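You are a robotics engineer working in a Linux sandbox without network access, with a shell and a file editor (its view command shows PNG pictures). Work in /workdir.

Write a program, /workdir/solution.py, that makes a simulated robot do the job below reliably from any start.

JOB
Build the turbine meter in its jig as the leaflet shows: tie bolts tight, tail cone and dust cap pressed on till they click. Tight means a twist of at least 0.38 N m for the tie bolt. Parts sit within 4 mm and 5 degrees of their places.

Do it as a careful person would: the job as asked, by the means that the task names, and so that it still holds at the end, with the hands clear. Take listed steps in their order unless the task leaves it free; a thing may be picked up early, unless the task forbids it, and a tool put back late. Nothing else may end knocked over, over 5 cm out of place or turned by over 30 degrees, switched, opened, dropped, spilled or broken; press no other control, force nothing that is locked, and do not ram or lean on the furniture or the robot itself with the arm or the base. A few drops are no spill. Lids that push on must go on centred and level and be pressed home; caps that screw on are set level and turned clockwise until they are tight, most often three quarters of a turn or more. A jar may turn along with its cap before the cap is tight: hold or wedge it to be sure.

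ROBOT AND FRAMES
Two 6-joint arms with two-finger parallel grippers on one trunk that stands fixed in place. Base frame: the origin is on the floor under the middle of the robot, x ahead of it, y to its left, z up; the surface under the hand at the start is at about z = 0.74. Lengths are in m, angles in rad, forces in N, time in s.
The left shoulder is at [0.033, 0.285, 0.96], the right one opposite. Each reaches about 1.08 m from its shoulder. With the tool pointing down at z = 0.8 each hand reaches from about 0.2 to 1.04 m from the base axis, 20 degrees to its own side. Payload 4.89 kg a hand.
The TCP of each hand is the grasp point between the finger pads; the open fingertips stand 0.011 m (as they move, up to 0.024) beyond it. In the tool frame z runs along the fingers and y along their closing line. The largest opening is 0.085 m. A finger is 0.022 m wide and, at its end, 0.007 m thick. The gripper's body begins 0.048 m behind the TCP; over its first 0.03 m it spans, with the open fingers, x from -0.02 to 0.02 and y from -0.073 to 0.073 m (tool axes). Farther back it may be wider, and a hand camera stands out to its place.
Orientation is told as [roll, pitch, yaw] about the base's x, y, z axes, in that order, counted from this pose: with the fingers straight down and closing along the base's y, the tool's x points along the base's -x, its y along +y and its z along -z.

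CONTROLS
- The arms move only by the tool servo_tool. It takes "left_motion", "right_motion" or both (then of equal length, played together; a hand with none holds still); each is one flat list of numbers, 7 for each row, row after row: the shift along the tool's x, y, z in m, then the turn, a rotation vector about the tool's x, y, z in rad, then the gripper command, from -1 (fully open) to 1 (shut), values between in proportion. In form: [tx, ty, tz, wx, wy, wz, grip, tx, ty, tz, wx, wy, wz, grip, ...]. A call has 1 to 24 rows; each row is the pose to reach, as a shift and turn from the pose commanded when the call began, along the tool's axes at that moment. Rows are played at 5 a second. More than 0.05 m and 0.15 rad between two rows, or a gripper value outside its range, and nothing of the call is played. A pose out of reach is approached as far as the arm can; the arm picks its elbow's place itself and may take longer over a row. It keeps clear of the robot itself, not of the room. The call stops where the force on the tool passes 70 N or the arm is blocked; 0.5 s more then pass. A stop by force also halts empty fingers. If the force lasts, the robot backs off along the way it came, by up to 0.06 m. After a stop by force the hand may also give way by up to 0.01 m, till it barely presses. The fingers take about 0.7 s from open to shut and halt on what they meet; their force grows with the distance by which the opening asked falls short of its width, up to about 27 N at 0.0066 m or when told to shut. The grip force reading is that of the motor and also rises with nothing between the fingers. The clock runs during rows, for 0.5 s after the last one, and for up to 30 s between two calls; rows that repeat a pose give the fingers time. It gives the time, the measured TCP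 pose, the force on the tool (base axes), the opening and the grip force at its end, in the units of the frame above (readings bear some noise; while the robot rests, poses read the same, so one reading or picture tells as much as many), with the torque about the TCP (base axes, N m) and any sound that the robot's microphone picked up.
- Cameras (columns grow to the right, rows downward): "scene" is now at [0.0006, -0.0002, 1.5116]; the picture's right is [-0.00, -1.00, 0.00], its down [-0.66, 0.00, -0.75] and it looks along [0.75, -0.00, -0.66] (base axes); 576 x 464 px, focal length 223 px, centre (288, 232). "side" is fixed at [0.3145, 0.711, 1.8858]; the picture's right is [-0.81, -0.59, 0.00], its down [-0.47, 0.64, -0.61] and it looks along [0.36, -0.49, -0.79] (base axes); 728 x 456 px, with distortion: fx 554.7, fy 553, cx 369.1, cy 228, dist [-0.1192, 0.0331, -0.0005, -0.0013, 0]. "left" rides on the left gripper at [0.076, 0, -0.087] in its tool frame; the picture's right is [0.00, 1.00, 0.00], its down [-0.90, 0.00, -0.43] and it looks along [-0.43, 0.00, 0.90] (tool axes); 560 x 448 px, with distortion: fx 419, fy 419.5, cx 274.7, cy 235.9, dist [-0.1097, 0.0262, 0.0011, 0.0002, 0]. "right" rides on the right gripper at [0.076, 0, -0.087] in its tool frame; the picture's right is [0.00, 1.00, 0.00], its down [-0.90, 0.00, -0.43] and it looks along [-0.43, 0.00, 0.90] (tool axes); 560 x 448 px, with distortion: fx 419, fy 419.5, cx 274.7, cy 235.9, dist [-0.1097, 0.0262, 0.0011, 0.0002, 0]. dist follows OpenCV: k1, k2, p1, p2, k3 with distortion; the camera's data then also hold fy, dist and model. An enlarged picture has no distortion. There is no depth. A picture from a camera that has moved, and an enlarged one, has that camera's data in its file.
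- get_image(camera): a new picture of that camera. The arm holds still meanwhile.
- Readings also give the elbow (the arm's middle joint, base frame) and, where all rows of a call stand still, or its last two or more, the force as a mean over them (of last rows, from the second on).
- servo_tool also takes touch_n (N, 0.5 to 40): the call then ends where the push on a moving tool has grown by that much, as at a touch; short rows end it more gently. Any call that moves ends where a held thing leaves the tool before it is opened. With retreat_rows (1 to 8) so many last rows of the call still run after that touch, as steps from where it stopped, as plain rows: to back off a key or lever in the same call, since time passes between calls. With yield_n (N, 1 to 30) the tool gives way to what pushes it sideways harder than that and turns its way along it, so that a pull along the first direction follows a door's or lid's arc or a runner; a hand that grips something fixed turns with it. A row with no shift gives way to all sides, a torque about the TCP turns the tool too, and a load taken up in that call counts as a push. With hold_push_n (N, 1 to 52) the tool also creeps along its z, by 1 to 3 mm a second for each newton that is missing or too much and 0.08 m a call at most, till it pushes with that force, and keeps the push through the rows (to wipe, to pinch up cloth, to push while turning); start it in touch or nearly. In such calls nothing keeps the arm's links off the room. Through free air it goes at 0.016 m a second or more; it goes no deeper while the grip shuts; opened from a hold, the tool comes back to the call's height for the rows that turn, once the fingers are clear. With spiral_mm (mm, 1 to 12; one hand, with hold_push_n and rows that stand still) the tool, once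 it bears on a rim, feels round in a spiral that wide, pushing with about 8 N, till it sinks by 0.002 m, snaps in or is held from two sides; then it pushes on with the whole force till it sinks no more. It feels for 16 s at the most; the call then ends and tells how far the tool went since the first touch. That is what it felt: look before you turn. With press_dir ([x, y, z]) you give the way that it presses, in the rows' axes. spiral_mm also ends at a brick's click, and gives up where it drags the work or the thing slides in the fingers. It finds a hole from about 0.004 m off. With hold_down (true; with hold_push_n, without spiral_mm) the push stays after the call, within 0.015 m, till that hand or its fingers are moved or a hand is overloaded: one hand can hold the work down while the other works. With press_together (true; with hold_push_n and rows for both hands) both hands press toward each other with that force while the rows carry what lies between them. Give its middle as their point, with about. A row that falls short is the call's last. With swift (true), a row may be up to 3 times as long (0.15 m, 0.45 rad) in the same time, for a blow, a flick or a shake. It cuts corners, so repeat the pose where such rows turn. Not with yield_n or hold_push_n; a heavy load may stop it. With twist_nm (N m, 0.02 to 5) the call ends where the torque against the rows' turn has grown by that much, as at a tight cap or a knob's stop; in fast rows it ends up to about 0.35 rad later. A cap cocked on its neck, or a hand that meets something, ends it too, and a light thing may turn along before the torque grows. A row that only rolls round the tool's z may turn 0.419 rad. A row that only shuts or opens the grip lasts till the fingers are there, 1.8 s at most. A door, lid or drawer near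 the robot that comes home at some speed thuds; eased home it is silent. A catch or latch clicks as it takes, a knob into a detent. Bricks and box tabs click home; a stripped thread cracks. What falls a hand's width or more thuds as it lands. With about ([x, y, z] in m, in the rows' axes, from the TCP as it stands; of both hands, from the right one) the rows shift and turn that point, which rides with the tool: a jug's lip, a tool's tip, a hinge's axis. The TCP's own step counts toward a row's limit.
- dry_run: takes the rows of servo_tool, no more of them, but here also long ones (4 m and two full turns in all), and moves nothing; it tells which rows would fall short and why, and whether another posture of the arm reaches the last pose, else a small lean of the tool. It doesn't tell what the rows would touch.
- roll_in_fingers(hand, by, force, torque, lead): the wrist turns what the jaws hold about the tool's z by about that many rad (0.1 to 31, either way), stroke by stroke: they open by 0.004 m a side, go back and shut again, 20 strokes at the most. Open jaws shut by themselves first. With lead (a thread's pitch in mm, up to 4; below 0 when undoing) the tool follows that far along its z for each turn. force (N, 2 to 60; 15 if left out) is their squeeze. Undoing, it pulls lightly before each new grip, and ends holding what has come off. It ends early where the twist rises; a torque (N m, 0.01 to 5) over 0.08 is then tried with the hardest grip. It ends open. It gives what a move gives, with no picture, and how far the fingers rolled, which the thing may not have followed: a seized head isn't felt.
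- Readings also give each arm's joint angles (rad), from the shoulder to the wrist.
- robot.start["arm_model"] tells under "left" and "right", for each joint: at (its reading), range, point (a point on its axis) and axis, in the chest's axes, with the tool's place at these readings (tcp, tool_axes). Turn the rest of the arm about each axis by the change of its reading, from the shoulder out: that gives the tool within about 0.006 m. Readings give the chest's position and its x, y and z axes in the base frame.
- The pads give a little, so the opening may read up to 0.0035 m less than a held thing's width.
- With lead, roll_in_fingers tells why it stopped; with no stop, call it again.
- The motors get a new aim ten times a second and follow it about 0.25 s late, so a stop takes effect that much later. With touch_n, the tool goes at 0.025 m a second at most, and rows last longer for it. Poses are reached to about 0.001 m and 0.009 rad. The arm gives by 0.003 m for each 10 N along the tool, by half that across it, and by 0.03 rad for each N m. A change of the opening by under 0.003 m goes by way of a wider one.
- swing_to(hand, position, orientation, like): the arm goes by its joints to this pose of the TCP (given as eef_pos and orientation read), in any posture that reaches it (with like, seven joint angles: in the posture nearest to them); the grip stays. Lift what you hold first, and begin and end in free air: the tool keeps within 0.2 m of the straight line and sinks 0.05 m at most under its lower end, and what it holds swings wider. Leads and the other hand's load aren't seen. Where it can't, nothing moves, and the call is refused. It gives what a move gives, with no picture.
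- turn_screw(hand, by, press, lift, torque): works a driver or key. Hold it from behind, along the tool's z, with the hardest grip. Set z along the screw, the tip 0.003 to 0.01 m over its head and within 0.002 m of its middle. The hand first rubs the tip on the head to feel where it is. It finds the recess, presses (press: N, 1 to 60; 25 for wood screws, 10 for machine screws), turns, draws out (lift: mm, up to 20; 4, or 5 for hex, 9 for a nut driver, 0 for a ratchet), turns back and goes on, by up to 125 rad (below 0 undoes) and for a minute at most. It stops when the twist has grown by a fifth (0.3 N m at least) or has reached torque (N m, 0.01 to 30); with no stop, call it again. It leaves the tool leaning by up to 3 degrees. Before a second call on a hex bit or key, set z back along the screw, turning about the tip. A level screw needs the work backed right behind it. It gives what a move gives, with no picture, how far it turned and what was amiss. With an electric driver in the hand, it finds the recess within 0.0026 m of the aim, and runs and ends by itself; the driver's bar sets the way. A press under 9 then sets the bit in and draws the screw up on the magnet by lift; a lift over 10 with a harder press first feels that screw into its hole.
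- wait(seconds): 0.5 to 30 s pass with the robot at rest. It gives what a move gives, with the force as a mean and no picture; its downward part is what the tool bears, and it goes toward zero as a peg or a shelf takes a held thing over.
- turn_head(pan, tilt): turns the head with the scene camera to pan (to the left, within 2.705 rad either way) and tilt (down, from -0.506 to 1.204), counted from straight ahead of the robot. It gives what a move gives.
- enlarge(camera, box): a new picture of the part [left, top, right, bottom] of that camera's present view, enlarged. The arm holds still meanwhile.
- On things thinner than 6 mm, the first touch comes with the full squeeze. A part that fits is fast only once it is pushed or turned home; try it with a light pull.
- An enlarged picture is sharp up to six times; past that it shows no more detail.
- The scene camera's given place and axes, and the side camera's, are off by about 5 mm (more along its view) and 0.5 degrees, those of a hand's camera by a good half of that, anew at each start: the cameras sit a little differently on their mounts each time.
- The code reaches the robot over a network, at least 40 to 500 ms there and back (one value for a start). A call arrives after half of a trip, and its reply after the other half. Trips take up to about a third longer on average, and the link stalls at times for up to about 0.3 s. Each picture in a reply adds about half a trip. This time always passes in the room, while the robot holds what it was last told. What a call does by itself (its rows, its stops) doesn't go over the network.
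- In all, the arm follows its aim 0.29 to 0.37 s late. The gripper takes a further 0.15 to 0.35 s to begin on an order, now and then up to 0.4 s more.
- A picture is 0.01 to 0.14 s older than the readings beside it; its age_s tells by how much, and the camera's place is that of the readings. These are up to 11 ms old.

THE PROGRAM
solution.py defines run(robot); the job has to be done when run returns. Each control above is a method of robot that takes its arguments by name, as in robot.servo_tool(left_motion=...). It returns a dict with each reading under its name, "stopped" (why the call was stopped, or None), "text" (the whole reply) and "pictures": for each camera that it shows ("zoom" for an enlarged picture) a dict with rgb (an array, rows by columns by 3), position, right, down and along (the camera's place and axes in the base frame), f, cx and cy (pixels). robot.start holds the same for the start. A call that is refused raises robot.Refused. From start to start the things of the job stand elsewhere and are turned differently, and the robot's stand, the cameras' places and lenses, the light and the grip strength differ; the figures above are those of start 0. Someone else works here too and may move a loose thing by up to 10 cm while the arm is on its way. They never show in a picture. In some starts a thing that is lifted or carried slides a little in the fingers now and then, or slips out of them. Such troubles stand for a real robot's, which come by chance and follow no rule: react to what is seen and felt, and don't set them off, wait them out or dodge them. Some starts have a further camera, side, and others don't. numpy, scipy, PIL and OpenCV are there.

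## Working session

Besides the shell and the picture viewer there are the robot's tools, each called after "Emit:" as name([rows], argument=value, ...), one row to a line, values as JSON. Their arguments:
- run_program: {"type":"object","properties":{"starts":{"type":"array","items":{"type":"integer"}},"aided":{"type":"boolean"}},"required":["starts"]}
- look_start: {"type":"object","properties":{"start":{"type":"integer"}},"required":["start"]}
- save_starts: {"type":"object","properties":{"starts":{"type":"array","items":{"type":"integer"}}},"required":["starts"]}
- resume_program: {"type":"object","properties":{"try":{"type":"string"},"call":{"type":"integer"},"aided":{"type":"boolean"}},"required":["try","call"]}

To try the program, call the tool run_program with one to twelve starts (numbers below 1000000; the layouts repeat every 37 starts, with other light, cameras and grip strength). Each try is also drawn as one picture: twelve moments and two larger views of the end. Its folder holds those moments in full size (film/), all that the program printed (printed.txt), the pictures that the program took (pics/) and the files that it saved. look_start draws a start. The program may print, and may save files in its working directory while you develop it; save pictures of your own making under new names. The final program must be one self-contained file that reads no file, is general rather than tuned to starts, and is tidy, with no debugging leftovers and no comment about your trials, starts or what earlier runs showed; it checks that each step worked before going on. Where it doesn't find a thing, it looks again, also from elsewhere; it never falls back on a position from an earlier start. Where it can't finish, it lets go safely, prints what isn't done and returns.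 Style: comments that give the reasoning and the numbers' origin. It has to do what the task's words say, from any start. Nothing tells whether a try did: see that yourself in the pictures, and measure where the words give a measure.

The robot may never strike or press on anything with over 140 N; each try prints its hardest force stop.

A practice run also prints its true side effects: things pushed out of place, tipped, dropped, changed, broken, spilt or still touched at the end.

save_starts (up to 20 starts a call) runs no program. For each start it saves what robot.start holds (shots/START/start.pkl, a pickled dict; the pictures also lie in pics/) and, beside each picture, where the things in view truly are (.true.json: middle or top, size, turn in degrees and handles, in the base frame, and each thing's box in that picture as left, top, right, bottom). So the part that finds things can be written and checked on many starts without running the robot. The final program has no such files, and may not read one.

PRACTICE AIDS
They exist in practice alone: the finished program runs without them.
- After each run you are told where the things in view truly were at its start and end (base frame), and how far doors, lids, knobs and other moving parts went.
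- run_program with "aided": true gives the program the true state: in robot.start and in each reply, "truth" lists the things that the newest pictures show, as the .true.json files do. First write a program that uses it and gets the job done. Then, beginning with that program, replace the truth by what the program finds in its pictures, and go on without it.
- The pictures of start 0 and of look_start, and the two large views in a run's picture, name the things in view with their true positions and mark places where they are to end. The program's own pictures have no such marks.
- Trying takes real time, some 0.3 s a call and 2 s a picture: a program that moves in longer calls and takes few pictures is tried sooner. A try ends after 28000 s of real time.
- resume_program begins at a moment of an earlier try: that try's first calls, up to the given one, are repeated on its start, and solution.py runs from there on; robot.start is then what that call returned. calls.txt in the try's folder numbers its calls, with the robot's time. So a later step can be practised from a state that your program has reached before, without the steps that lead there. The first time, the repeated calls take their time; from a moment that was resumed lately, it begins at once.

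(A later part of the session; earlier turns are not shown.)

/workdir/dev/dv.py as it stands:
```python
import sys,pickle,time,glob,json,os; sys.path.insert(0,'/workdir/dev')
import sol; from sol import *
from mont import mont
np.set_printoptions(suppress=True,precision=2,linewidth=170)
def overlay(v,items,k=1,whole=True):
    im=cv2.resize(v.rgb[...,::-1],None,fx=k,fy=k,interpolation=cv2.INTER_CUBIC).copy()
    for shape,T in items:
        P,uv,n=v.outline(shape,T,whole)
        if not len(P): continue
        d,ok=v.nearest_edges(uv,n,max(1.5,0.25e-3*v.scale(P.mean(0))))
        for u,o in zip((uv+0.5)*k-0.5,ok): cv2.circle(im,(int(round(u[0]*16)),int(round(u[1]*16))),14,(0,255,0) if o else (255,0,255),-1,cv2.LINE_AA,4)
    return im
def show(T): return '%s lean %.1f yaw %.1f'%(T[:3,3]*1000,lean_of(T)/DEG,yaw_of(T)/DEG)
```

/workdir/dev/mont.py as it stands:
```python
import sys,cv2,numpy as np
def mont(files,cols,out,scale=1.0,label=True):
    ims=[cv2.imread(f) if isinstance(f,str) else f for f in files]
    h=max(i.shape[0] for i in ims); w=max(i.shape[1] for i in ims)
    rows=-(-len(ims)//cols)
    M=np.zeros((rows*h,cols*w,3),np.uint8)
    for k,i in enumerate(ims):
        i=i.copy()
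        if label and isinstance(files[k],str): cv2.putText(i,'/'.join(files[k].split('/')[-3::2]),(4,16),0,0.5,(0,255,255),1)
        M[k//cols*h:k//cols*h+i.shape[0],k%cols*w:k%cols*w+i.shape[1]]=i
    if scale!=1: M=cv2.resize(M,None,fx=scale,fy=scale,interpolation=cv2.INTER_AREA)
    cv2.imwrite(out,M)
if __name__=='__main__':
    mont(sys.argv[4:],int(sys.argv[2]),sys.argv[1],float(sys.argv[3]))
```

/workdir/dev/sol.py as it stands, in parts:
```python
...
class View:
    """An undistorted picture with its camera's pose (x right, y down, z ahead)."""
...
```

Emit:
run_program(starts=[0,1,2,3,4,5,6,7,8,9,10,11])

```text
start 0: the program ran to its end; ended at 87 s after 52 calls; force stops 0; side effects: none; picture: runs/008_start0/film.png
truly, at the start (base frame, m): green gasket middle [0.705, 0.155, 0.759], turned -90.0 degrees; green gasket middle [0.705, 0.073, 0.759], turned -90.0 degrees; green gasket middle [0.787, 0.155, 0.759], turned -90.0 degrees; green gasket middle [0.787, 0.073, 0.759], turned -90.0 degrees; inlet spool middle [0.7, 0.297, 0.768], turned 18.0 degrees; flow straightener middle [0.909, 0.137, 0.763], turned 146.0 degrees; shaft carrier middle [0.743, 0.388, 0.772], turned -89.0 degrees; ball bearing middle [0.649, 0.23, 0.748], turned -86.0 degrees; ball bearing middle [0.798, -0.136, 0.752], turned 86.0 degrees; rotor middle [0.946, -0.182, 0.755], turned -176.0 degrees; clear housing middle [0.725, -0.229, 0.778], turned -117.0 degrees; pick-up collar middle [0.687, -0.4, 0.755], turned -162.0 degrees; outlet flange middle [0.947, 0.293, 0.766], turned 29.0 degrees; tail cone middle [0.753, -0.45, 0.749], turned -80.0 degrees; tie bolt middle [0.835, -0.28, 0.817], turned -90.0 degrees; tie bolt middle [0.835, -0.325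, 0.817], turned -90.0 degrees
truly, at the end (base frame, m): green gasket middle [0.705, 0.155, 0.759], turned -90.0 degrees; green gasket middle [0.705, 0.073, 0.759], turned -90.0 degrees; green gasket middle [0.787, 0.155, 0.759], turned -90.0 degrees; green gasket middle [0.787, 0.073, 0.759], turned -90.0 degrees; inlet spool middle [0.7, 0.297, 0.768], turned 18.0 degrees; flow straightener middle [0.909, 0.137, 0.763], turned 146.0 degrees; shaft carrier middle [0.743, 0.388, 0.772], turned -89.0 degrees; ball bearing middle [0.649, 0.23, 0.748], turned -86.0 degrees; ball bearing middle [0.798, -0.136, 0.752], turned 86.0 degrees; rotor middle [0.946, -0.182, 0.755], turned -176.0 degrees; clear housing middle [0.725, -0.229, 0.778], turned -117.0 degrees; pick-up collar middle [0.687, -0.4, 0.755], turned -162.0 degrees; outlet flange middle [0.947, 0.293, 0.766], turned 29.0 degrees; tail cone middle [0.753, -0.45, 0.749], turned -80.0 degrees; tie bolt middle [0.835, -0.28, 0.817], turned -90.0 degrees; tie bolt middle [0.835, -0.325, 0.817], turned -90.0 degrees
jig 0.20527350902557373 0.5105140186915887 [ 0.7857 -0.0429  0.748 ]
calibration [0.83 0.74 0.76 0.78 0.8  0.78 0.66 0.75] [ 0.7851 -0.045   0.7479] -0.0356249396427671
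left [-1.  -0.9 -3.4 -4.9 -4.9 -0.5]
right [-3.   1.8 -2.7 -2.1  0.3  3.4]
steer 0 [ 0.03  0.42 -0.06] [-0.7  1.4  0.7]
steer 0 [ 0.13  0.42 -0.06] [-0.7  1.4  0.7]
steer -5 [-0.17 -0.68 -0.16] [-0.7  1.4  0.7]
steer -10 [ 0.73 -0.08  0.14] [-0.7  1.4  0.7]
steer -15 [-0.07 -0.28 -0.06] [-0.7  1.4  0.7]
steer -15 [-0.17  0.92 -0.06] [-0.7  1.4  0.7]
steer -35 [ 0.23 -0.18  0.74] [-0.7  1.4  0.7]

start 1: the program ran to its end; ended at 94 s after 52 calls; force stops 0; side effects: none; picture: runs/008_start1/film.png
truly, at the start (base frame, m): green gasket middle [0.755, 0.205, 0.759], turned -90.0 degrees; green gasket middle [0.755, 0.123, 0.759], turned -90.0 degrees; green gasket middle [0.837, 0.205, 0.759], turned -90.0 degrees; green gasket middle [0.837, 0.123, 0.759], turned -90.0 degrees; inlet spool middle [0.759, 0.338, 0.768], turned -109.0 degrees; flow straightener middle [0.903, -0.178, 0.763], turned -177.0 degrees; shaft carrier middle [0.846, 0.409, 0.772], turned 84.0 degrees; ball bearing middle [0.767, -0.047, 0.752], turned 65.0 degrees; ball bearing middle [0.966, -0.029, 0.752], turned -56.0 degrees; rotor middle [0.763, 0.026, 0.755], turned 3.0 degrees; clear housing middle [0.752, -0.171, 0.778], turned -102.0 degrees; pick-up collar middle [0.821, -0.303, 0.755], turned 152.0 degrees; outlet flange middle [0.956, 0.152, 0.766], turned -111.0 degrees; tail cone middle [0.812, -0.214, 0.757], turned 135.0 degrees; tie bolt middle [0.885, -0.23, 0.817], turned -90.0 degrees; tie bolt middle [0.885, -0.275, 0.817], turned -90.0 degrees
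truly, at the end (base frame, m): green gasket middle [0.755, 0.205, 0.759], turned -90.0 degrees; green gasket middle [0.755, 0.123, 0.759], turned -90.0 degrees; green gasket middle [0.837, 0.205, 0.759], turned -90.0 degrees; green gasket middle [0.837, 0.123, 0.759], turned -90.0 degrees; inlet spool middle [0.759, 0.338, 0.768], turned -109.0 degrees; flow straightener middle [0.903, -0.178, 0.763], turned -177.0 degrees; shaft carrier middle [0.846, 0.409, 0.772], turned 84.0 degrees; ball bearing middle [0.767, -0.047, 0.752], turned 65.0 degrees; ball bearing middle [0.966, -0.029, 0.752], turned -56.0 degrees; rotor middle [0.763, 0.026, 0.755], turned 3.0 degrees; clear housing middle [0.752, -0.171, 0.778], turned -102.0 degrees; pick-up collar middle [0.821, -0.303, 0.755], turned 152.0 degrees; outlet flange middle [0.956, 0.152, 0.766], turned -111.0 degrees; tail cone middle [0.812, -0.214, 0.757], turned 135.0 degrees; tie bolt middle [0.885, -0.23, 0.817], turned -90.0 degrees; tie bolt middle [0.885, -0.275, 0.817], turned -90.0 degrees
jig 0.21978940069675446 0.7955607476635514 [0.8348 0.003  0.748 ]
calibration [0.86 0.79 0.78 0.79 0.59 0.64 0.55 0.59] [0.835  0.0051 0.7474] 0.019605226421740896
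left [ 1.1 -1.1  0.2 -0.7  2.7  3.6]
right [ 0.6  2.   1.1  1.5  4.1 -0.1]
steer 0 [ 0.43  0.92 -0.76] [-1.   5.9 -4.4]
steer 0 [0.33 1.02 0.44] [-1.   5.9 -4.4]
steer -5 [-0.57 -0.08  0.14] [-1.   5.9 -4.4]
steer -10 [-0.07  0.12 -0.66] [-1.   5.9 -4.4]
steer -15 [1.33 0.12 0.44] [-1.   5.9 -4.4]
steer -15 [-0.07  0.02 -1.06] [-1.   5.9 -4.4]
steer -35 [-0.27 -1.08 -0.16] [-1.   5.9 -4.4]

start 2: the program ran to its end; ended at 88 s after 52 calls; force stops 0; side effects: none; picture: runs/008_start2/film.png
truly, at the start (base frame, m): green gasket middle [0.755, 0.105, 0.759], turned -90.0 degrees; green gasket middle [0.755, 0.023, 0.759], turned -90.0 degrees; green gasket middle [0.837, 0.105, 0.759], turned -90.0 degrees; green gasket middle [0.837, 0.023, 0.759], turned -90.0 degrees; inlet spool middle [0.922, 0.043, 0.768], turned 69.0 degrees; flow straightener middle [0.745, -0.111, 0.763], turned -39.0 degrees; shaft carrier middle [0.783, 0.291, 0.776], turned -45.0 degrees; ball bearing middle [0.961, -0.24, 0.752], turned 40.0 degrees; ball bearing middle [0.814, -0.234, 0.752], turned 122.0 degrees; rotor middle [0.88, -0.279, 0.755], turned -85.0 degrees; clear housing middle [0.725, -0.297, 0.778], turned -168.0 degrees; pick-up collar middle [0.774, -0.503, 0.747], turned -157.0 degrees; outlet flange middle [0.939, 0.29, 0.763], turned -87.0 degrees; tail cone middle [0.912, 0.102, 0.757], turned -114.0 degrees; tie bolt middle [0.885, -0.33, 0.817], turned -90.0 degrees; tie bolt middle [0.885, -0.375, 0.817], turned -90.0 degrees
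truly, at the end (base frame, m): green gasket middle [0.755, 0.105, 0.759], turned -90.0 degrees; green gasket middle [0.755, 0.023, 0.759], turned -90.0 degrees; green gasket middle [0.837, 0.105, 0.759], turned -90.0 degrees; green gasket middle [0.837, 0.023, 0.759], turned -90.0 degrees; inlet spool middle [0.922, 0.043, 0.768], turned 69.0 degrees; flow straightener middle [0.745, -0.111, 0.763], turned -39.0 degrees; shaft carrier middle [0.783, 0.291, 0.776], turned -45.0 degrees; ball bearing middle [0.961, -0.24, 0.752], turned 40.0 degrees; ball bearing middle [0.814, -0.234, 0.752], turned 122.0 degrees; rotor middle [0.88, -0.279, 0.755], turned -85.0 degrees; clear housing middle [0.725, -0.297, 0.778], turned -168.0 degrees; pick-up collar middle [0.774, -0.503, 0.747], turned -157.0 degrees; outlet flange middle [0.939, 0.29, 0.763], turned -87.0 degrees; tail cone middle [0.912, 0.102, 0.757], turned -114.0 degrees; tie bolt middle [0.885, -0.33, 0.817], turned -90.0 degrees; tie bolt middle [0.885, -0.375, 0.817], turned -90.0 degrees
jig 0.21060463786125183 0.5863689776733255 [ 0.8346 -0.0963  0.748 ]
calibration [0.73 0.69 0.67 0.72 0.78 0.77 0.65 0.76] [ 0.8351 -0.095   0.7478] -0.10916430558324847
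left [ 0.5 -1.2 -1.8 -1.5  2.3  2.1]
right [-1.5 -1.5 -3.2  1.  -2.4 -1.4]
steer 0 [-0.45  0.35 -0.16] [-1.4  3.3 -4. ]
steer 0 [ 0.25 -0.75  0.64] [-0.3  6.  -3.7]
steer -5 [-0.45  0.45 -0.76] [-1.4  3.3 -4. ]
steer -10 [ 0.55 -0.55  0.34] [-0.3  6.  -3.7]
steer -15 [-0.25  0.25  0.14] [-2.2  5.2 -4. ]
steer -15 [-0.25  0.25  0.24] [-1.4  3.3 -4. ]
steer -35 [ 0.45  0.35 -0.66] [-2.2  5.2 -4. ]

start 3: the program ran to its end; ended at 73 s after 39 calls; force stops 0; side effects: none; picture: runs/008_start3/film.png
truly, at the start (base frame, m): green gasket middle [0.679, -0.318, 0.759], turned -135.0 degrees; green gasket middle [0.621, -0.376, 0.759], turned -135.0 degrees; green gasket middle [0.737, -0.376, 0.759], turned -135.0 degrees; green gasket middle [0.679, -0.434, 0.759], turned -135.0 degrees; inlet spool middle [0.726, -0.221, 0.768], turned 46.0 degrees; flow straightener middle [0.782, -0.479, 0.763], turned 136.0 degrees; shaft carrier middle [0.818, -0.275, 0.78], turned -19.0 degrees; ball bearing middle [0.424, -0.511, 0.752], turned 68.0 degrees; ball bearing middle [0.362, -0.545, 0.744], turned -64.0 degrees; rotor middle [0.548, -0.457, 0.755], turned 81.0 degrees; clear housing middle [0.285, -0.83, 0.77], turned 70.0 degrees; pick-up collar middle [0.274, -0.667, 0.755], turned 118.0 degrees; outlet flange middle [0.881, -0.353, 0.766], turned 130.0 degrees; tail cone middle [0.578, -0.693, 0.757], turned 1.0 degrees; tie bolt middle [0.463, -0.718, 0.817], turned -135.0 degrees; tie bolt middle [0.432, -0.749, 0.817], turned -135.0 degrees
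truly, at the end (base frame, m): green gasket middle [0.679, -0.318, 0.759], turned -135.0 degrees; green gasket middle [0.621, -0.376, 0.759], turned -135.0 degrees; green gasket middle [0.737, -0.376, 0.759], turned -135.0 degrees; green gasket middle [0.679, -0.434, 0.759], turned -135.0 degrees; inlet spool middle [0.726, -0.221, 0.768], turned 46.0 degrees; flow straightener middle [0.782, -0.479, 0.763], turned 136.0 degrees; shaft carrier middle [0.818, -0.275, 0.78], turned -19.0 degrees; ball bearing middle [0.424, -0.511, 0.752], turned 68.0 degrees; ball bearing middle [0.362, -0.545, 0.744], turned -64.0 degrees; rotor middle [0.548, -0.457, 0.755], turned 81.0 degrees; clear housing middle [0.285, -0.83, 0.77], turned 70.0 degrees; pick-up collar middle [0.274, -0.667, 0.755], turned 118.0 degrees; outlet flange middle [0.881, -0.353, 0.766], turned 130.0 degrees; tail cone middle [0.578, -0.693, 0.757], turned 1.0 degrees; tie bolt middle [0.463, -0.718, 0.817], turned -135.0 degrees; tie bolt middle [0.432, -0.749, 0.817], turned -135.0 degrees
jig 0.1532769799232483 0.7280187573270809 [ 0.593  -0.5173  0.748 ]
calibration [0.89 0.79 0.71 0.8 ] [ 0.5942 -0.5159  0.7476] -44.89082961256481
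right [ 2.3  1.5  1.3  2.7 -3.  -0.9]
steer 0 [-0.53  0.01 -0.12] [ 1.9 -0.7 -0.1]
steer 0 [0.07 0.71 0.08] [ 1.9 -0.7 -0.1]
steer -5 [-0.33 -0.49  0.08] [ 1.9 -0.7 -0.1]
steer -10 [-0.13 -0.69 -0.42] [ 1.9 -0.7 -0.1]
steer -15 [-0.43  0.71  0.48] [ 1.9 -0.7 -0.1]
steer -15 [ 0.17  0.11 -0.52] [ 1.9 -0.7 -0.1]
steer -35 [0.17 0.11 0.48] [ 1.9 -0.7 -0.1]

start 4: the program ran to its end; ended at 86 s after 52 calls; force stops 0; side effects: none; picture: runs/008_start4/film.png
truly, at the start (base frame, m): green gasket middle [0.755, 0.205, 0.759], turned -90.0 degrees; green gasket middle [0.755, 0.123, 0.759], turned -90.0 degrees; green gasket middle [0.837, 0.205, 0.759], turned -90.0 degrees; green gasket middle [0.837, 0.123, 0.759], turned -90.0 degrees; inlet spool middle [0.689, 0.288, 0.765], turned 33.0 degrees; flow straightener middle [0.99, -0.037, 0.763], turned 4.0 degrees; shaft carrier middle [0.913, 0.125, 0.78], turned 49.0 degrees; ball bearing middle [0.99, 0.216, 0.752], turned -142.0 degrees; ball bearing middle [0.822, -0.138, 0.752], turned -167.0 degrees; rotor middle [0.834, -0.227, 0.755], turned 26.0 degrees; clear housing middle [0.909, -0.421, 0.77], turned 18.0 degrees; pick-up collar middle [0.735, -0.021, 0.755], turned 60.0 degrees; outlet flange middle [0.842, 0.449, 0.758], turned -22.0 degrees; tail cone middle [0.738, -0.113, 0.757], turned 30.0 degrees; tie bolt middle [0.885, -0.23, 0.817], turned -90.0 degrees; tie bolt middle [0.885, -0.275, 0.817], turned -90.0 degrees
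truly, at the end (base frame, m): green gasket middle [0.755, 0.205, 0.759], turned -90.0 degrees; green gasket middle [0.755, 0.123, 0.759], turned -90.0 degrees; green gasket middle [0.837, 0.205, 0.759], turned -90.0 degrees; green gasket middle [0.837, 0.123, 0.759], turned -90.0 degrees; inlet spool middle [0.689, 0.288, 0.765], turned 33.0 degrees; flow straightener middle [0.99, -0.037, 0.763], turned 4.0 degrees; shaft carrier middle [0.913, 0.125, 0.78], turned 49.0 degrees; ball bearing middle [0.99, 0.216, 0.752], turned -142.0 degrees; ball bearing middle [0.822, -0.138, 0.752], turned -167.0 degrees; rotor middle [0.834, -0.227, 0.755], turned 26.0 degrees; clear housing middle [0.909, -0.421, 0.77], turned 18.0 degrees; pick-up collar middle [0.735, -0.021, 0.755], turned 60.0 degrees; outlet flange middle [0.842, 0.449, 0.758], turned -22.0 degrees; tail cone middle [0.738, -0.113, 0.757], turned 30.0 degrees; tie bolt middle [0.885, -0.23, 0.817], turned -90.0 degrees; tie bolt middle [0.885, -0.275, 0.817], turned -90.0 degrees
jig 0.23098373413085938 0.5440658049353702 [0.8369 0.0043 0.748 ]
calibration [0.76 0.7  0.65 0.68 0.82 0.79 0.67 0.77] [0.835 0.005 0.748] 0.03904690126630558
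left [ 0.  -2.2 -4.  -0.7 -0.3  3.3]
right [-2.9  2.8 -0.9  2.  -0.2 -2.9]
steer 0 [-0.32  0.06  0.15] [-1.9 -4.9 -3.2]
steer 0 [-0.32  0.06  0.05] [-1.9 -4.9 -3.2]
steer -5 [-0.32  0.26 -0.25] [-1.9 -4.9 -3.2]
steer -10 [ 0.88 -0.84  0.75] [-1.9 -4.9 -3.2]
steer -15 [-0.42  0.16 -0.05] [-1.9 -4.9 -3.2]
steer -15 [-0.42  0.16 -0.05] [-1.9 -4.9 -3.2]
steer -35 [-0.22  0.26  0.05] [-2.8 -3.1 -3.2]

start 5: the program ran to its end; ended at 94 s after 52 calls; force stops 0; side effects: none; picture: runs/008_start5/film.png
truly, at the start (base frame, m): green gasket middle [0.755, 0.205, 0.759], turned -90.0 degrees; green gasket middle [0.755, 0.123, 0.759], turned -90.0 degrees; green gasket middle [0.837, 0.205, 0.759], turned -90.0 degrees; green gasket middle [0.837, 0.123, 0.759], turned -90.0 degrees; inlet spool middle [0.709, 0.308, 0.768], turned 98.0 degrees; flow straightener middle [0.993, 0.131, 0.763], turned -165.0 degrees; shaft carrier middle [0.924, 0.387, 0.776], turned 50.0 degrees; ball bearing middle [0.735, -0.127, 0.752], turned -44.0 degrees; ball bearing middle [0.675, -0.086, 0.744], turned -12.0 degrees; rotor middle [0.723, 0.006, 0.755], turned -66.0 degrees; clear housing middle [0.824, -0.161, 0.778], turned 142.0 degrees; pick-up collar middle [0.767, -0.291, 0.755], turned 165.0 degrees; outlet flange middle [0.94, 0.225, 0.766], turned -70.0 degrees; tail cone middle [0.983, 0.061, 0.757], turned -145.0 degrees; tie bolt middle [0.885, -0.23, 0.817], turned -90.0 degrees; tie bolt middle [0.885, -0.275, 0.817], turned -90.0 degrees
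truly, at the end (base frame, m): green gasket middle [0.755, 0.205, 0.759], turned -90.0 degrees; green gasket middle [0.755, 0.123, 0.759], turned -90.0 degrees; green gasket middle [0.837, 0.205, 0.759], turned -90.0 degrees; green gasket middle [0.837, 0.123, 0.759], turned -90.0 degrees; inlet spool middle [0.709, 0.308, 0.768], turned 98.0 degrees; flow straightener middle [0.993, 0.131, 0.763], turned -165.0 degrees; shaft carrier middle [0.924, 0.387, 0.776], turned 50.0 degrees; ball bearing middle [0.735, -0.127, 0.752], turned -44.0 degrees; ball bearing middle [0.675, -0.086, 0.744], turned -12.0 degrees; rotor middle [0.723, 0.006, 0.755], turned -66.0 degrees; clear housing middle [0.824, -0.161, 0.778], turned 142.0 degrees; pick-up collar middle [0.767, -0.291, 0.755], turned 165.0 degrees; outlet flange middle [0.94, 0.225, 0.766], turned -70.0 degrees; tail cone middle [0.983, 0.061, 0.757], turned -145.0 degrees; tie bolt middle [0.885, -0.23, 0.817], turned -90.0 degrees; tie bolt middle [0.885, -0.275, 0.817], turned -90.0 degrees
jig 0.21035438776016235 0.5767878077373975 [0.8347 0.0075 0.748 ]
calibration [0.84 0.79 0.74 0.8  0.85 0.81 0.72 0.81] [0.835  0.005  0.7479] -0.023380433660859592
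left [-0.3  0.4 -2.7 -2.9 -6.4  1.2]
right [-0.9 -0.3  3.7 -1.8  0.8 -1.3]
steer 0 [ 0.22 -0.35  0.35] [-2.9 -0.9 -0.1]
steer 0 [-0.68  0.85 -0.65] [-2.9 -0.9 -0.1]
steer -5 [ 0.12 -0.35  0.25] [-2.9 -0.9 -0.1]
steer -10 [ 0.32 -0.35  0.35] [-2.9 -0.9 -0.1]
steer -15 [-0.78 -0.15  0.35] [-2.9 -0.9 -0.1]
steer -15 [ 0.52  0.95 -1.15] [-2.9 -0.9 -0.1]
steer -35 [ 0.42 -0.45  1.35] [-2.9 -0.9 -0.1]

start 6: the program ran to its end; ended at 100 s after 52 calls; force stops 0; side effects: none; picture: runs/008_start6/film.png
truly, at the start (base frame, m): green gasket middle [0.705, 0.155, 0.759], turned -90.0 degrees; green gasket middle [0.705, 0.073, 0.759], turned -90.0 degrees; green gasket middle [0.787, 0.155, 0.759], turned -90.0 degrees; green gasket middle [0.787, 0.073, 0.759], turned -90.0 degrees; inlet spool middle [0.676, 0.384, 0.76], turned 107.0 degrees; flow straightener middle [0.68, -0.076, 0.763], turned 15.0 degrees; shaft carrier middle [0.778, 0.337, 0.776], turned 80.0 degrees; ball bearing middle [0.624, 0.045, 0.744], turned 42.0 degrees; ball bearing middle [0.626, 0.141, 0.744], turned 120.0 degrees; rotor middle [0.893, -0.177, 0.755], turned 65.0 degrees; clear housing middle [0.691, -0.16, 0.778], turned 132.0 degrees; pick-up collar middle [0.716, -0.423, 0.751], turned -55.0 degrees; outlet flange middle [0.897, 0.118, 0.766], turned -23.0 degrees; tail cone middle [0.659, -0.284, 0.757], turned -176.0 degrees; tie bolt middle [0.835, -0.28, 0.817], turned -90.0 degrees; tie bolt middle [0.835, -0.325, 0.817], turned -90.0 degrees
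truly, at the end (base frame, m): green gasket middle [0.705, 0.155, 0.759], turned -90.0 degrees; green gasket middle [0.705, 0.073, 0.759], turned -90.0 degrees; green gasket middle [0.787, 0.155, 0.759], turned -90.0 degrees; green gasket middle [0.787, 0.073, 0.759], turned -90.0 degrees; inlet spool middle [0.676, 0.384, 0.76], turned 107.0 degrees; flow straightener middle [0.68, -0.076, 0.763], turned 15.0 degrees; shaft carrier middle [0.778, 0.337, 0.776], turned 80.0 degrees; ball bearing middle [0.624, 0.045, 0.744], turned 42.0 degrees; ball bearing middle [0.626, 0.141, 0.744], turned 120.0 degrees; rotor middle [0.893, -0.177, 0.755], turned 65.0 degrees; clear housing middle [0.691, -0.16, 0.778], turned 132.0 degrees; pick-up collar middle [0.716, -0.423, 0.751], turned -55.0 degrees; outlet flange middle [0.897, 0.118, 0.766], turned -23.0 degrees; tail cone middle [0.659, -0.284, 0.757], turned -176.0 degrees; tie bolt middle [0.835, -0.28, 0.817], turned -90.0 degrees; tie bolt middle [0.835, -0.325, 0.817], turned -90.0 degrees
jig 0.182157963514328 0.6608187134502924 [ 0.7851 -0.0463  0.748 ]
calibration [0.82 0.76 0.74 0.79 0.8  0.78 0.68 0.76] [ 0.7851 -0.0451  0.7482] -0.03985981164985973
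left [-0.1 -0.4  1.6  0.4  4.4 -0.9]
right [-2.  -2.2  3.7  1.8 -1.9  0.2]
steer 0 [ 0.32 -0.43  0.45] [ 1.5  1.5 -5.9]
steer 0 [ 0.62 -0.43 -0.25] [ 1.5  1.5 -5.9]
steer -5 [-1.18 -0.43  0.05] [-0.3  0.6 -6.2]
steer -10 [-0.28 -0.23 -0.15] [ 1.5  1.5 -5.9]
steer -15 [ 0.02  1.17 -1.15] [ 1.5  1.5 -5.9]
steer -15 [-0.28 -0.63  0.85] [ 1.5  1.5 -5.9]
steer -35 [ 0.42  0.47 -0.05] [-0.3  0.6 -6.2]

start 7: the program ran to its end; ended at 93 s after 52 calls; force stops 0; side effects: none; picture: runs/008_start7/film.png
truly, at the start (base frame, m): green gasket middle [0.705, 0.155, 0.759], turned -90.0 degrees; green gasket middle [0.705, 0.073, 0.759], turned -90.0 degrees; green gasket middle [0.787, 0.155, 0.759], turned -90.0 degrees; green gasket middle [0.787, 0.073, 0.759], turned -90.0 degrees; inlet spool middle [0.753, 0.254, 0.768], turned 113.0 degrees; flow straightener middle [0.673, 0.019, 0.763], turned -86.0 degrees; shaft carrier middle [0.633, 0.144, 0.776], turned -7.0 degrees; ball bearing middle [0.621, 0.041, 0.744], turned -69.0 degrees; ball bearing middle [0.864, -0.388, 0.752], turned -20.0 degrees; rotor middle [0.632, -0.086, 0.747], turned -70.0 degrees; clear housing middle [0.697, -0.37, 0.778], turned -121.0 degrees; pick-up collar middle [0.895, -0.48, 0.747], turned -121.0 degrees; outlet flange middle [0.897, 0.293, 0.766], turned 15.0 degrees; tail cone middle [0.624, -0.156, 0.749], turned 63.0 degrees; tie bolt middle [0.835, -0.28, 0.817], turned -90.0 degrees; tie bolt middle [0.835, -0.325, 0.817], turned -90.0 degrees
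truly, at the end (base frame, m): green gasket middle [0.705, 0.155, 0.759], turned -90.0 degrees; green gasket middle [0.705, 0.073, 0.759], turned -90.0 degrees; green gasket middle [0.787, 0.155, 0.759], turned -90.0 degrees; green gasket middle [0.787, 0.073, 0.759], turned -90.0 degrees; inlet spool middle [0.753, 0.254, 0.768], turned 113.0 degrees; flow straightener middle [0.673, 0.019, 0.763], turned -86.0 degrees; shaft carrier middle [0.633, 0.144, 0.776], turned -7.0 degrees; ball bearing middle [0.621, 0.041, 0.744], turned -69.0 degrees; ball bearing middle [0.864, -0.388, 0.752], turned -20.0 degrees; rotor middle [0.632, -0.086, 0.747], turned -70.0 degrees; clear housing middle [0.697, -0.37, 0.778], turned -121.0 degrees; pick-up collar middle [0.895, -0.48, 0.747], turned -121.0 degrees; outlet flange middle [0.897, 0.293, 0.766], turned 15.0 degrees; tail cone middle [0.624, -0.156, 0.749], turned 63.0 degrees; tie bolt middle [0.835, -0.28, 0.817], turned -90.0 degrees; tie bolt middle [0.835, -0.325, 0.817], turned -90.0 degrees
jig 0.20215772092342377 0.45730994152046783 [ 0.7846 -0.0415  0.748 ]
calibration [0.67 0.62 0.6  0.6  0.67 0.68 0.58 0.63] [ 0.7851 -0.0448  0.7482] 0.02516573810672543
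left [-2.5  1.4 -2.7 -1.9  0.5 -3.1]
right [-2.4  2.4 -6.1  1.3 -1.8  2. ]
steer 0 [-0.17  0.66  0.05] [ 2.4 -0.3  2.7]
steer 0 [-0.07 -0.54  0.25] [ 2.4 -0.3  2.7]
steer -5 [ 0.03 -0.44 -0.05] [ 2.4 -0.3  2.7]
steer -10 [-0.07  0.46 -0.25] [ 2.4 -0.3  2.7]
steer -15 [-1.07  0.56 -0.05] [ 2.4 -0.3  2.7]
steer -15 [ 0.43 -0.24 -0.05] [ 2.4 -0.3  2.7]
steer -35 [ 0.23 -0.44  0.45] [ 2.4 -0.3  2.7]

start 8: the program ran to its end; ended at 90 s after 52 calls; force stops 0; side effects: none; picture: runs/008_start8/film.png
truly, at the start (base frame, m): green gasket middle [0.755, 0.205, 0.759], turned -90.0 degrees; green gasket middle [0.755, 0.123, 0.759], turned -90.0 degrees; green gasket middle [0.837, 0.205, 0.759], turned -90.0 degrees; green gasket middle [0.837, 0.123, 0.759], turned -90.0 degrees; inlet spool middle [0.813, 0.376, 0.766], turned 9.0 degrees; flow straightener middle [0.909, -0.078, 0.763], turned -105.0 degrees; shaft carrier middle [0.7, 0.349, 0.778], turned -164.0 degrees; ball bearing middle [0.979, 0.211, 0.752], turned 179.0 degrees; ball bearing middle [1.013, 0.28, 0.744], turned 72.0 degrees; rotor middle [0.714, -0.363, 0.752], turned -53.0 degrees; clear housing middle [0.688, -0.224, 0.775], turned -112.0 degrees; pick-up collar middle [0.955, -0.187, 0.755], turned 70.0 degrees; outlet flange middle [0.983, 0.377, 0.765], turned -106.0 degrees; tail cone middle [0.936, -0.03, 0.757], turned -166.0 degrees; tie bolt middle [0.885, -0.23, 0.817], turned -90.0 degrees; tie bolt middle [0.885, -0.275, 0.817], turned -90.0 degrees
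truly, at the end (base frame, m): green gasket middle [0.755, 0.205, 0.759], turned -90.0 degrees; green gasket middle [0.755, 0.123, 0.759], turned -90.0 degrees; green gasket middle [0.837, 0.205, 0.759], turned -90.0 degrees; green gasket middle [0.837, 0.123, 0.759], turned -90.0 degrees; inlet spool middle [0.813, 0.376, 0.766], turned 9.0 degrees; flow straightener middle [0.909, -0.078, 0.763], turned -105.0 degrees; shaft carrier middle [0.7, 0.349, 0.778], turned -164.0 degrees; ball bearing middle [0.979, 0.211, 0.752], turned 179.0 degrees; ball bearing middle [1.013, 0.28, 0.744], turned 72.0 degrees; rotor middle [0.714, -0.363, 0.752], turned -53.0 degrees; clear housing middle [0.688, -0.224, 0.775], turned -112.0 degrees; pick-up collar middle [0.955, -0.187, 0.755], turned 70.0 degrees; outlet flange middle [0.983, 0.377, 0.765], turned -106.0 degrees; tail cone middle [0.936, -0.03, 0.757], turned -166.0 degrees; tie bolt middle [0.885, -0.23, 0.817], turned -90.0 degrees; tie bolt middle [0.885, -0.275, 0.817], turned -90.0 degrees
jig 0.22617383301258087 0.4760233918128655 [0.8333 0.0042 0.748 ]
calibration [0.81 0.75 0.69 0.73 0.82 0.78 0.68 0.76] [0.8351 0.0051 0.7486] -0.13990538143869505
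left [ 1.7 -0.1  3.8 -3.9 -1.2  0.4]
right [ 0.2 -0.6  0.7 -0.2  1.8 -2.6]
steer 0 [-0.4  -0.07  0.14] [ 5.1 -1.1 -0.1]
steer 0 [ 0.8  -0.17  0.14] [ 5.1 -1.1 -0.1]
steer -5 [0.7  0.83 0.04] [ 5.1 -1.1 -0.1]
steer -10 [-0.6  -0.27  0.24] [ 5.1 -1.1 -0.1]
steer -15 [ 0.3  -0.17 -0.86] [ 5.1 -1.1 -0.1]
steer -15 [0.3  0.83 0.14] [ 5.1 -1.1 -0.1]
steer -35 [-0.5  -0.17 -0.16] [ 5.1 -1.1 -0.1]

start 9: the program ran to its end; ended at 97 s after 52 calls; force stops 0; side effects: none; picture: runs/008_start9/film.png
truly, at the start (base frame, m): green gasket middle [0.755, 0.205, 0.759], turned -90.0 degrees; green gasket middle [0.755, 0.123, 0.759], turned -90.0 degrees; green gasket middle [0.837, 0.205, 0.759], turned -90.0 degrees; green gasket middle [0.837, 0.123, 0.759], turned -90.0 degrees; inlet spool middle [0.825, 0.388, 0.764], turned -26.0 degrees; flow straightener middle [0.747, -0.099, 0.763], turned -138.0 degrees; shaft carrier middle [0.848, 0.29, 0.78], turned 77.0 degrees; ball bearing middle [0.844, -0.231, 0.752], turned -146.0 degrees; ball bearing middle [0.673, 0.183, 0.744], turned 158.0 degrees; rotor middle [0.978, 0.04, 0.755], turned 6.0 degrees; clear housing middle [0.916, -0.418, 0.77], turned 115.0 degrees; pick-up collar middle [0.742, -0.279, 0.755], turned 103.0 degrees; outlet flange middle [0.982, 0.315, 0.766], turned -31.0 degrees; tail cone middle [1.0, 0.167, 0.757], turned 138.0 degrees; tie bolt middle [0.885, -0.23, 0.817], turned -90.0 degrees; tie bolt middle [0.885, -0.275, 0.817], turned -90.0 degrees
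truly, at the end (base frame, m): green gasket middle [0.755, 0.205, 0.759], turned -90.0 degrees; green gasket middle [0.755, 0.123, 0.759], turned -90.0 degrees; green gasket middle [0.837, 0.205, 0.759], turned -90.0 degrees; green gasket middle [0.837, 0.123, 0.759], turned -90.0 degrees; inlet spool middle [0.825, 0.388, 0.764], turned -26.0 degrees; flow straightener middle [0.747, -0.099, 0.763], turned -138.0 degrees; shaft carrier middle [0.848, 0.29, 0.78], turned 77.0 degrees; ball bearing middle [0.844, -0.231, 0.752], turned -146.0 degrees; ball bearing middle [0.673, 0.183, 0.744], turned 158.0 degrees; rotor middle [0.978, 0.04, 0.755], turned 6.0 degrees; clear housing middle [0.916, -0.418, 0.77], turned 115.0 degrees; pick-up collar middle [0.742, -0.279, 0.755], turned 103.0 degrees; outlet flange middle [0.982, 0.315, 0.766], turned -31.0 degrees; tail cone middle [1.0, 0.167, 0.757], turned 138.0 degrees; tie bolt middle [0.885, -0.23, 0.817], turned -90.0 degrees; tie bolt middle [0.885, -0.275, 0.817], turned -90.0 degrees
jig 0.24139997363090515 0.7037470725995316 [0.8362 0.0044 0.748 ]
calibration [0.85 0.79 0.76 0.81 0.62 0.66 0.5  0.65] [0.835  0.005  0.7482] -0.08098169762753317
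left [ 0.  -0.9 -2.6 -0.2 -0.5 -1.1]
right [ 1.6 -1.3  5.5  7.8  1.7  1.6]
steer 0 [-0.03  0.17 -0.4 ] [ 1.9  0.6 -0.3]
steer 0 [ 0.07 -0.83 -0.2 ] [ 1.9  0.6 -0.3]
steer -5 [0.07 0.37 0.3 ] [ 1.9  0.6 -0.3]
steer -10 [ 1.17 -0.93 -0.3 ] [ 1.9  0.6 -0.3]
steer -15 [-0.23  0.17  0.2 ] [ 1.9  0.6 -0.3]
steer -15 [ 0.57  0.07 -0.7 ] [ 1.9  0.6 -0.3]
steer -35 [-0.43  0.27  0.8 ] [ 1.9  0.6 -0.3]

start 10: the program ran to its end; ended at 87 s after 52 calls; force stops 0; side effects: none; picture: runs/008_start10/film.png
truly, at the start (base frame, m): green gasket middle [0.705, 0.105, 0.759], turned -90.0 degrees; green gasket middle [0.705, 0.023, 0.759], turned -90.0 degrees; green gasket middle [0.787, 0.105, 0.759], turned -90.0 degrees; green gasket middle [0.787, 0.023, 0.759], turned -90.0 degrees; inlet spool middle [0.786, 0.249, 0.768], turned 111.0 degrees; flow straightener middle [0.69, 0.219, 0.763], turned 88.0 degrees; shaft carrier middle [0.901, -0.047, 0.78], turned 42.0 degrees; ball bearing middle [0.625, -0.164, 0.744], turned -160.0 degrees; ball bearing middle [0.799, -0.274, 0.752], turned -75.0 degrees; rotor middle [0.723, -0.265, 0.755], turned -101.0 degrees; clear housing middle [0.806, -0.479, 0.774], turned 2.0 degrees; pick-up collar middle [0.711, -0.43, 0.755], turned -54.0 degrees; outlet flange middle [0.963, 0.223, 0.765], turned -168.0 degrees; tail cone middle [0.841, -0.182, 0.757], turned -36.0 degrees; tie bolt middle [0.835, -0.33, 0.817], turned -90.0 degrees; tie bolt middle [0.835, -0.375, 0.817], turned -90.0 degrees
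truly, at the end (base frame, m): green gasket middle [0.705, 0.105, 0.759], turned -90.0 degrees; green gasket middle [0.705, 0.023, 0.759], turned -90.0 degrees; green gasket middle [0.787, 0.105, 0.759], turned -90.0 degrees; green gasket middle [0.787, 0.023, 0.759], turned -90.0 degrees; inlet spool middle [0.786, 0.249, 0.768], turned 111.0 degrees; flow straightener middle [0.69, 0.219, 0.763], turned 88.0 degrees; shaft carrier middle [0.901, -0.047, 0.78], turned 42.0 degrees; ball bearing middle [0.625, -0.164, 0.744], turned -160.0 degrees; ball bearing middle [0.799, -0.274, 0.752], turned -75.0 degrees; rotor middle [0.723, -0.265, 0.755], turned -101.0 degrees; clear housing middle [0.806, -0.479, 0.774], turned 2.0 degrees; pick-up collar middle [0.711, -0.43, 0.755], turned -54.0 degrees; outlet flange middle [0.963, 0.223, 0.765], turned -168.0 degrees; tail cone middle [0.841, -0.182, 0.757], turned -36.0 degrees; tie bolt middle [0.835, -0.33, 0.817], turned -90.0 degrees; tie bolt middle [0.835, -0.375, 0.817], turned -90.0 degrees
jig 0.21241262555122375 0.6823529411764706 [ 0.7844 -0.0959  0.748 ]
calibration [0.82 0.73 0.75 0.73 0.88 0.82 0.72 0.82] [ 0.785  -0.095   0.7477] 0.04192949298704617
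left [ 2.1 -1.3  0.9 -4.  -3.5 -1.5]
right [ 0.  -0.4 -1.1 -1.2  4.  -0.4]
steer 0 [-0.71  0.29  0.78] [-1.2 -2.1 -0.7]
steer 0 [-0.01 -0.31  0.58] [-2.1 -0.2 -0.7]
steer -5 [ 0.39 -0.31  0.38] [-2.1 -0.2 -0.7]
steer -10 [-0.71 -0.21  0.28] [-2.1 -0.2 -0.7]
steer -15 [-0.61  0.89  0.78] [-2.1 -0.2 -0.7]
steer -15 [ 0.49 -0.41 -0.22] [-1.2 -2.1 -0.7]
steer -35 [ 0.29 -0.11 -0.02] [-1.2 -2.1 -0.7]

start 11: the program ran to its end; ended at 100 s after 52 calls; force stops 0; side effects: none; picture: runs/008_start11/film.png
truly, at the start (base frame, m): green gasket middle [0.705, 0.055, 0.759], turned -90.0 degrees; green gasket middle [0.705, -0.027, 0.759], turned -90.0 degrees; green gasket middle [0.787, 0.055, 0.759], turned -90.0 degrees; green gasket middle [0.787, -0.027, 0.759], turned -90.0 degrees; inlet spool middle [0.806, 0.23, 0.765], turned 176.0 degrees; flow straightener middle [0.855, -0.236, 0.763], turned 76.0 degrees; shaft carrier middle [0.887, 0.091, 0.78], turned 133.0 degrees; ball bearing middle [0.779, -0.372, 0.752], turned 151.0 degrees; ball bearing middle [0.824, 0.107, 0.752], turned 138.0 degrees; rotor middle [0.915, -0.107, 0.755], turned 88.0 degrees; clear housing middle [0.66, -0.364, 0.778], turned -170.0 degrees; pick-up collar middle [0.686, -0.489, 0.755], turned -41.0 degrees; outlet flange middle [0.938, 0.21, 0.766], turned 60.0 degrees; tail cone middle [0.69, -0.09, 0.757], turned 68.0 degrees; tie bolt middle [0.835, -0.38, 0.817], turned -90.0 degrees; tie bolt middle [0.835, -0.425, 0.817], turned -90.0 degrees
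truly, at the end (base frame, m): green gasket middle [0.705, 0.055, 0.759], turned -90.0 degrees; green gasket middle [0.705, -0.027, 0.759], turned -90.0 degrees; green gasket middle [0.787, 0.055, 0.759], turned -90.0 degrees; green gasket middle [0.787, -0.027, 0.759], turned -90.0 degrees; inlet spool middle [0.806, 0.23, 0.765], turned 176.0 degrees; flow straightener middle [0.855, -0.236, 0.763], turned 76.0 degrees; shaft carrier middle [0.887, 0.091, 0.78], turned 133.0 degrees; ball bearing middle [0.779, -0.372, 0.752], turned 151.0 degrees; ball bearing middle [0.824, 0.107, 0.752], turned 138.0 degrees; rotor middle [0.915, -0.107, 0.755], turned 88.0 degrees; clear housing middle [0.66, -0.364, 0.778], turned -170.0 degrees; pick-up collar middle [0.686, -0.489, 0.755], turned -41.0 degrees; outlet flange middle [0.938, 0.21, 0.766], turned 60.0 degrees; tail cone middle [0.69, -0.09, 0.757], turned 68.0 degrees; tie bolt middle [0.835, -0.38, 0.817], turned -90.0 degrees; tie bolt middle [0.835, -0.425, 0.817], turned -90.0 degrees
jig 0.19759690761566162 0.5082159624413145 [ 0.7869 -0.1462  0.748 ]
calibration [0.76 0.72 0.7  0.8  0.82 0.77 0.63 0.78] [ 0.785  -0.1451  0.7479] -0.04253057015467311
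left [-0.7 -1.9 -5.2 -0.1  1.8  1.4]
right [-1.3 -1.8 -4.3 -4.4 -3.  -4.1]
steer 0 [ 0.62 -0.   -0.45] [-1.4 -2.  -1.7]
steer 0 [0.62 0.1  0.65] [-1.4 -2.  -1.7]
steer -5 [-0.78 -0.7   0.05] [-1.4 -2.  -1.7]
steer -10 [0.12 1.   0.05] [-1.4 -2.  -1.7]
steer -15 [ 0.32 -0.    0.05] [-1.4 -2.  -1.7]
steer -15 [ 0.32 -0.    0.15] [-1.4 -2.  -1.7]
steer -35 [ 0.22 -1.   -1.45] [-1.4 -2.  -1.7]
```

```bash
cd /workdir && cat >> dev/dv.py <<'E'

def load(folder):
    L=pickle.load(open(folder+'/log.pkl','rb'))
    vs=[]
    for d in L['views']:
        m=L.get('mounts',{}).get(d['side'],d['mount'])
        pic=dict(rgb=cv2.imdecode(d['jpg'],1)[...,::-1].copy(),f=d['f'],cx=d['centre'][0]+.5,cy=d['centre'][1]+.5)
        v=View(pic,d['tool']@m,d['tool'],d['opening']); v.side=d['side']; v.number=len(vs); vs.append(v)
    return L,vs
def truth(start): 
    out={}
    for f in glob.glob('/workdir/shots/%d/pics/*.true.json'%(start%37)):
        for t in json.load(open(f))['things']: out[(t['name'],tuple(t['centre']))]=t
    return list(out.values())
E
python3 - <<'E'
import sys; sys.path.insert(0,'/workdir/dev')
from dv import *
L,vs=load('runs/008_start8')
print([(v.side[0],v.rgb.shape[:2],round(v.f)) for v in vs])
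ims=[]
for s in (8,7,3):
    L,vs=load('runs/008_start%d'%s)
    ims+=[v.rgb[...,::-1] for v in vs if v.f<500]
mont(ims,2,'pics/m.png')
E
```

```text
[('l', (445, 560), 588), ('l', (445, 560), 695), ('l', (445, 560), 662), ('l', (445, 560), 788), ('l', (445, 560), 665), ('l', (445, 560), 385), ('l', (445, 560), 724), ('l', (445, 560), 743), ('l', (445, 560), 721), ('l', (445, 560), 740), ('r', (445, 560), 703), ('r', (445, 560), 669), ('r', (445, 560), 783), ('r', (445, 560), 665), ('r', (445, 560), 385), ('r', (445, 560), 724), ('r', (445, 560), 743), ('r', (445, 560), 721), ('r', (445, 560), 740)]
```

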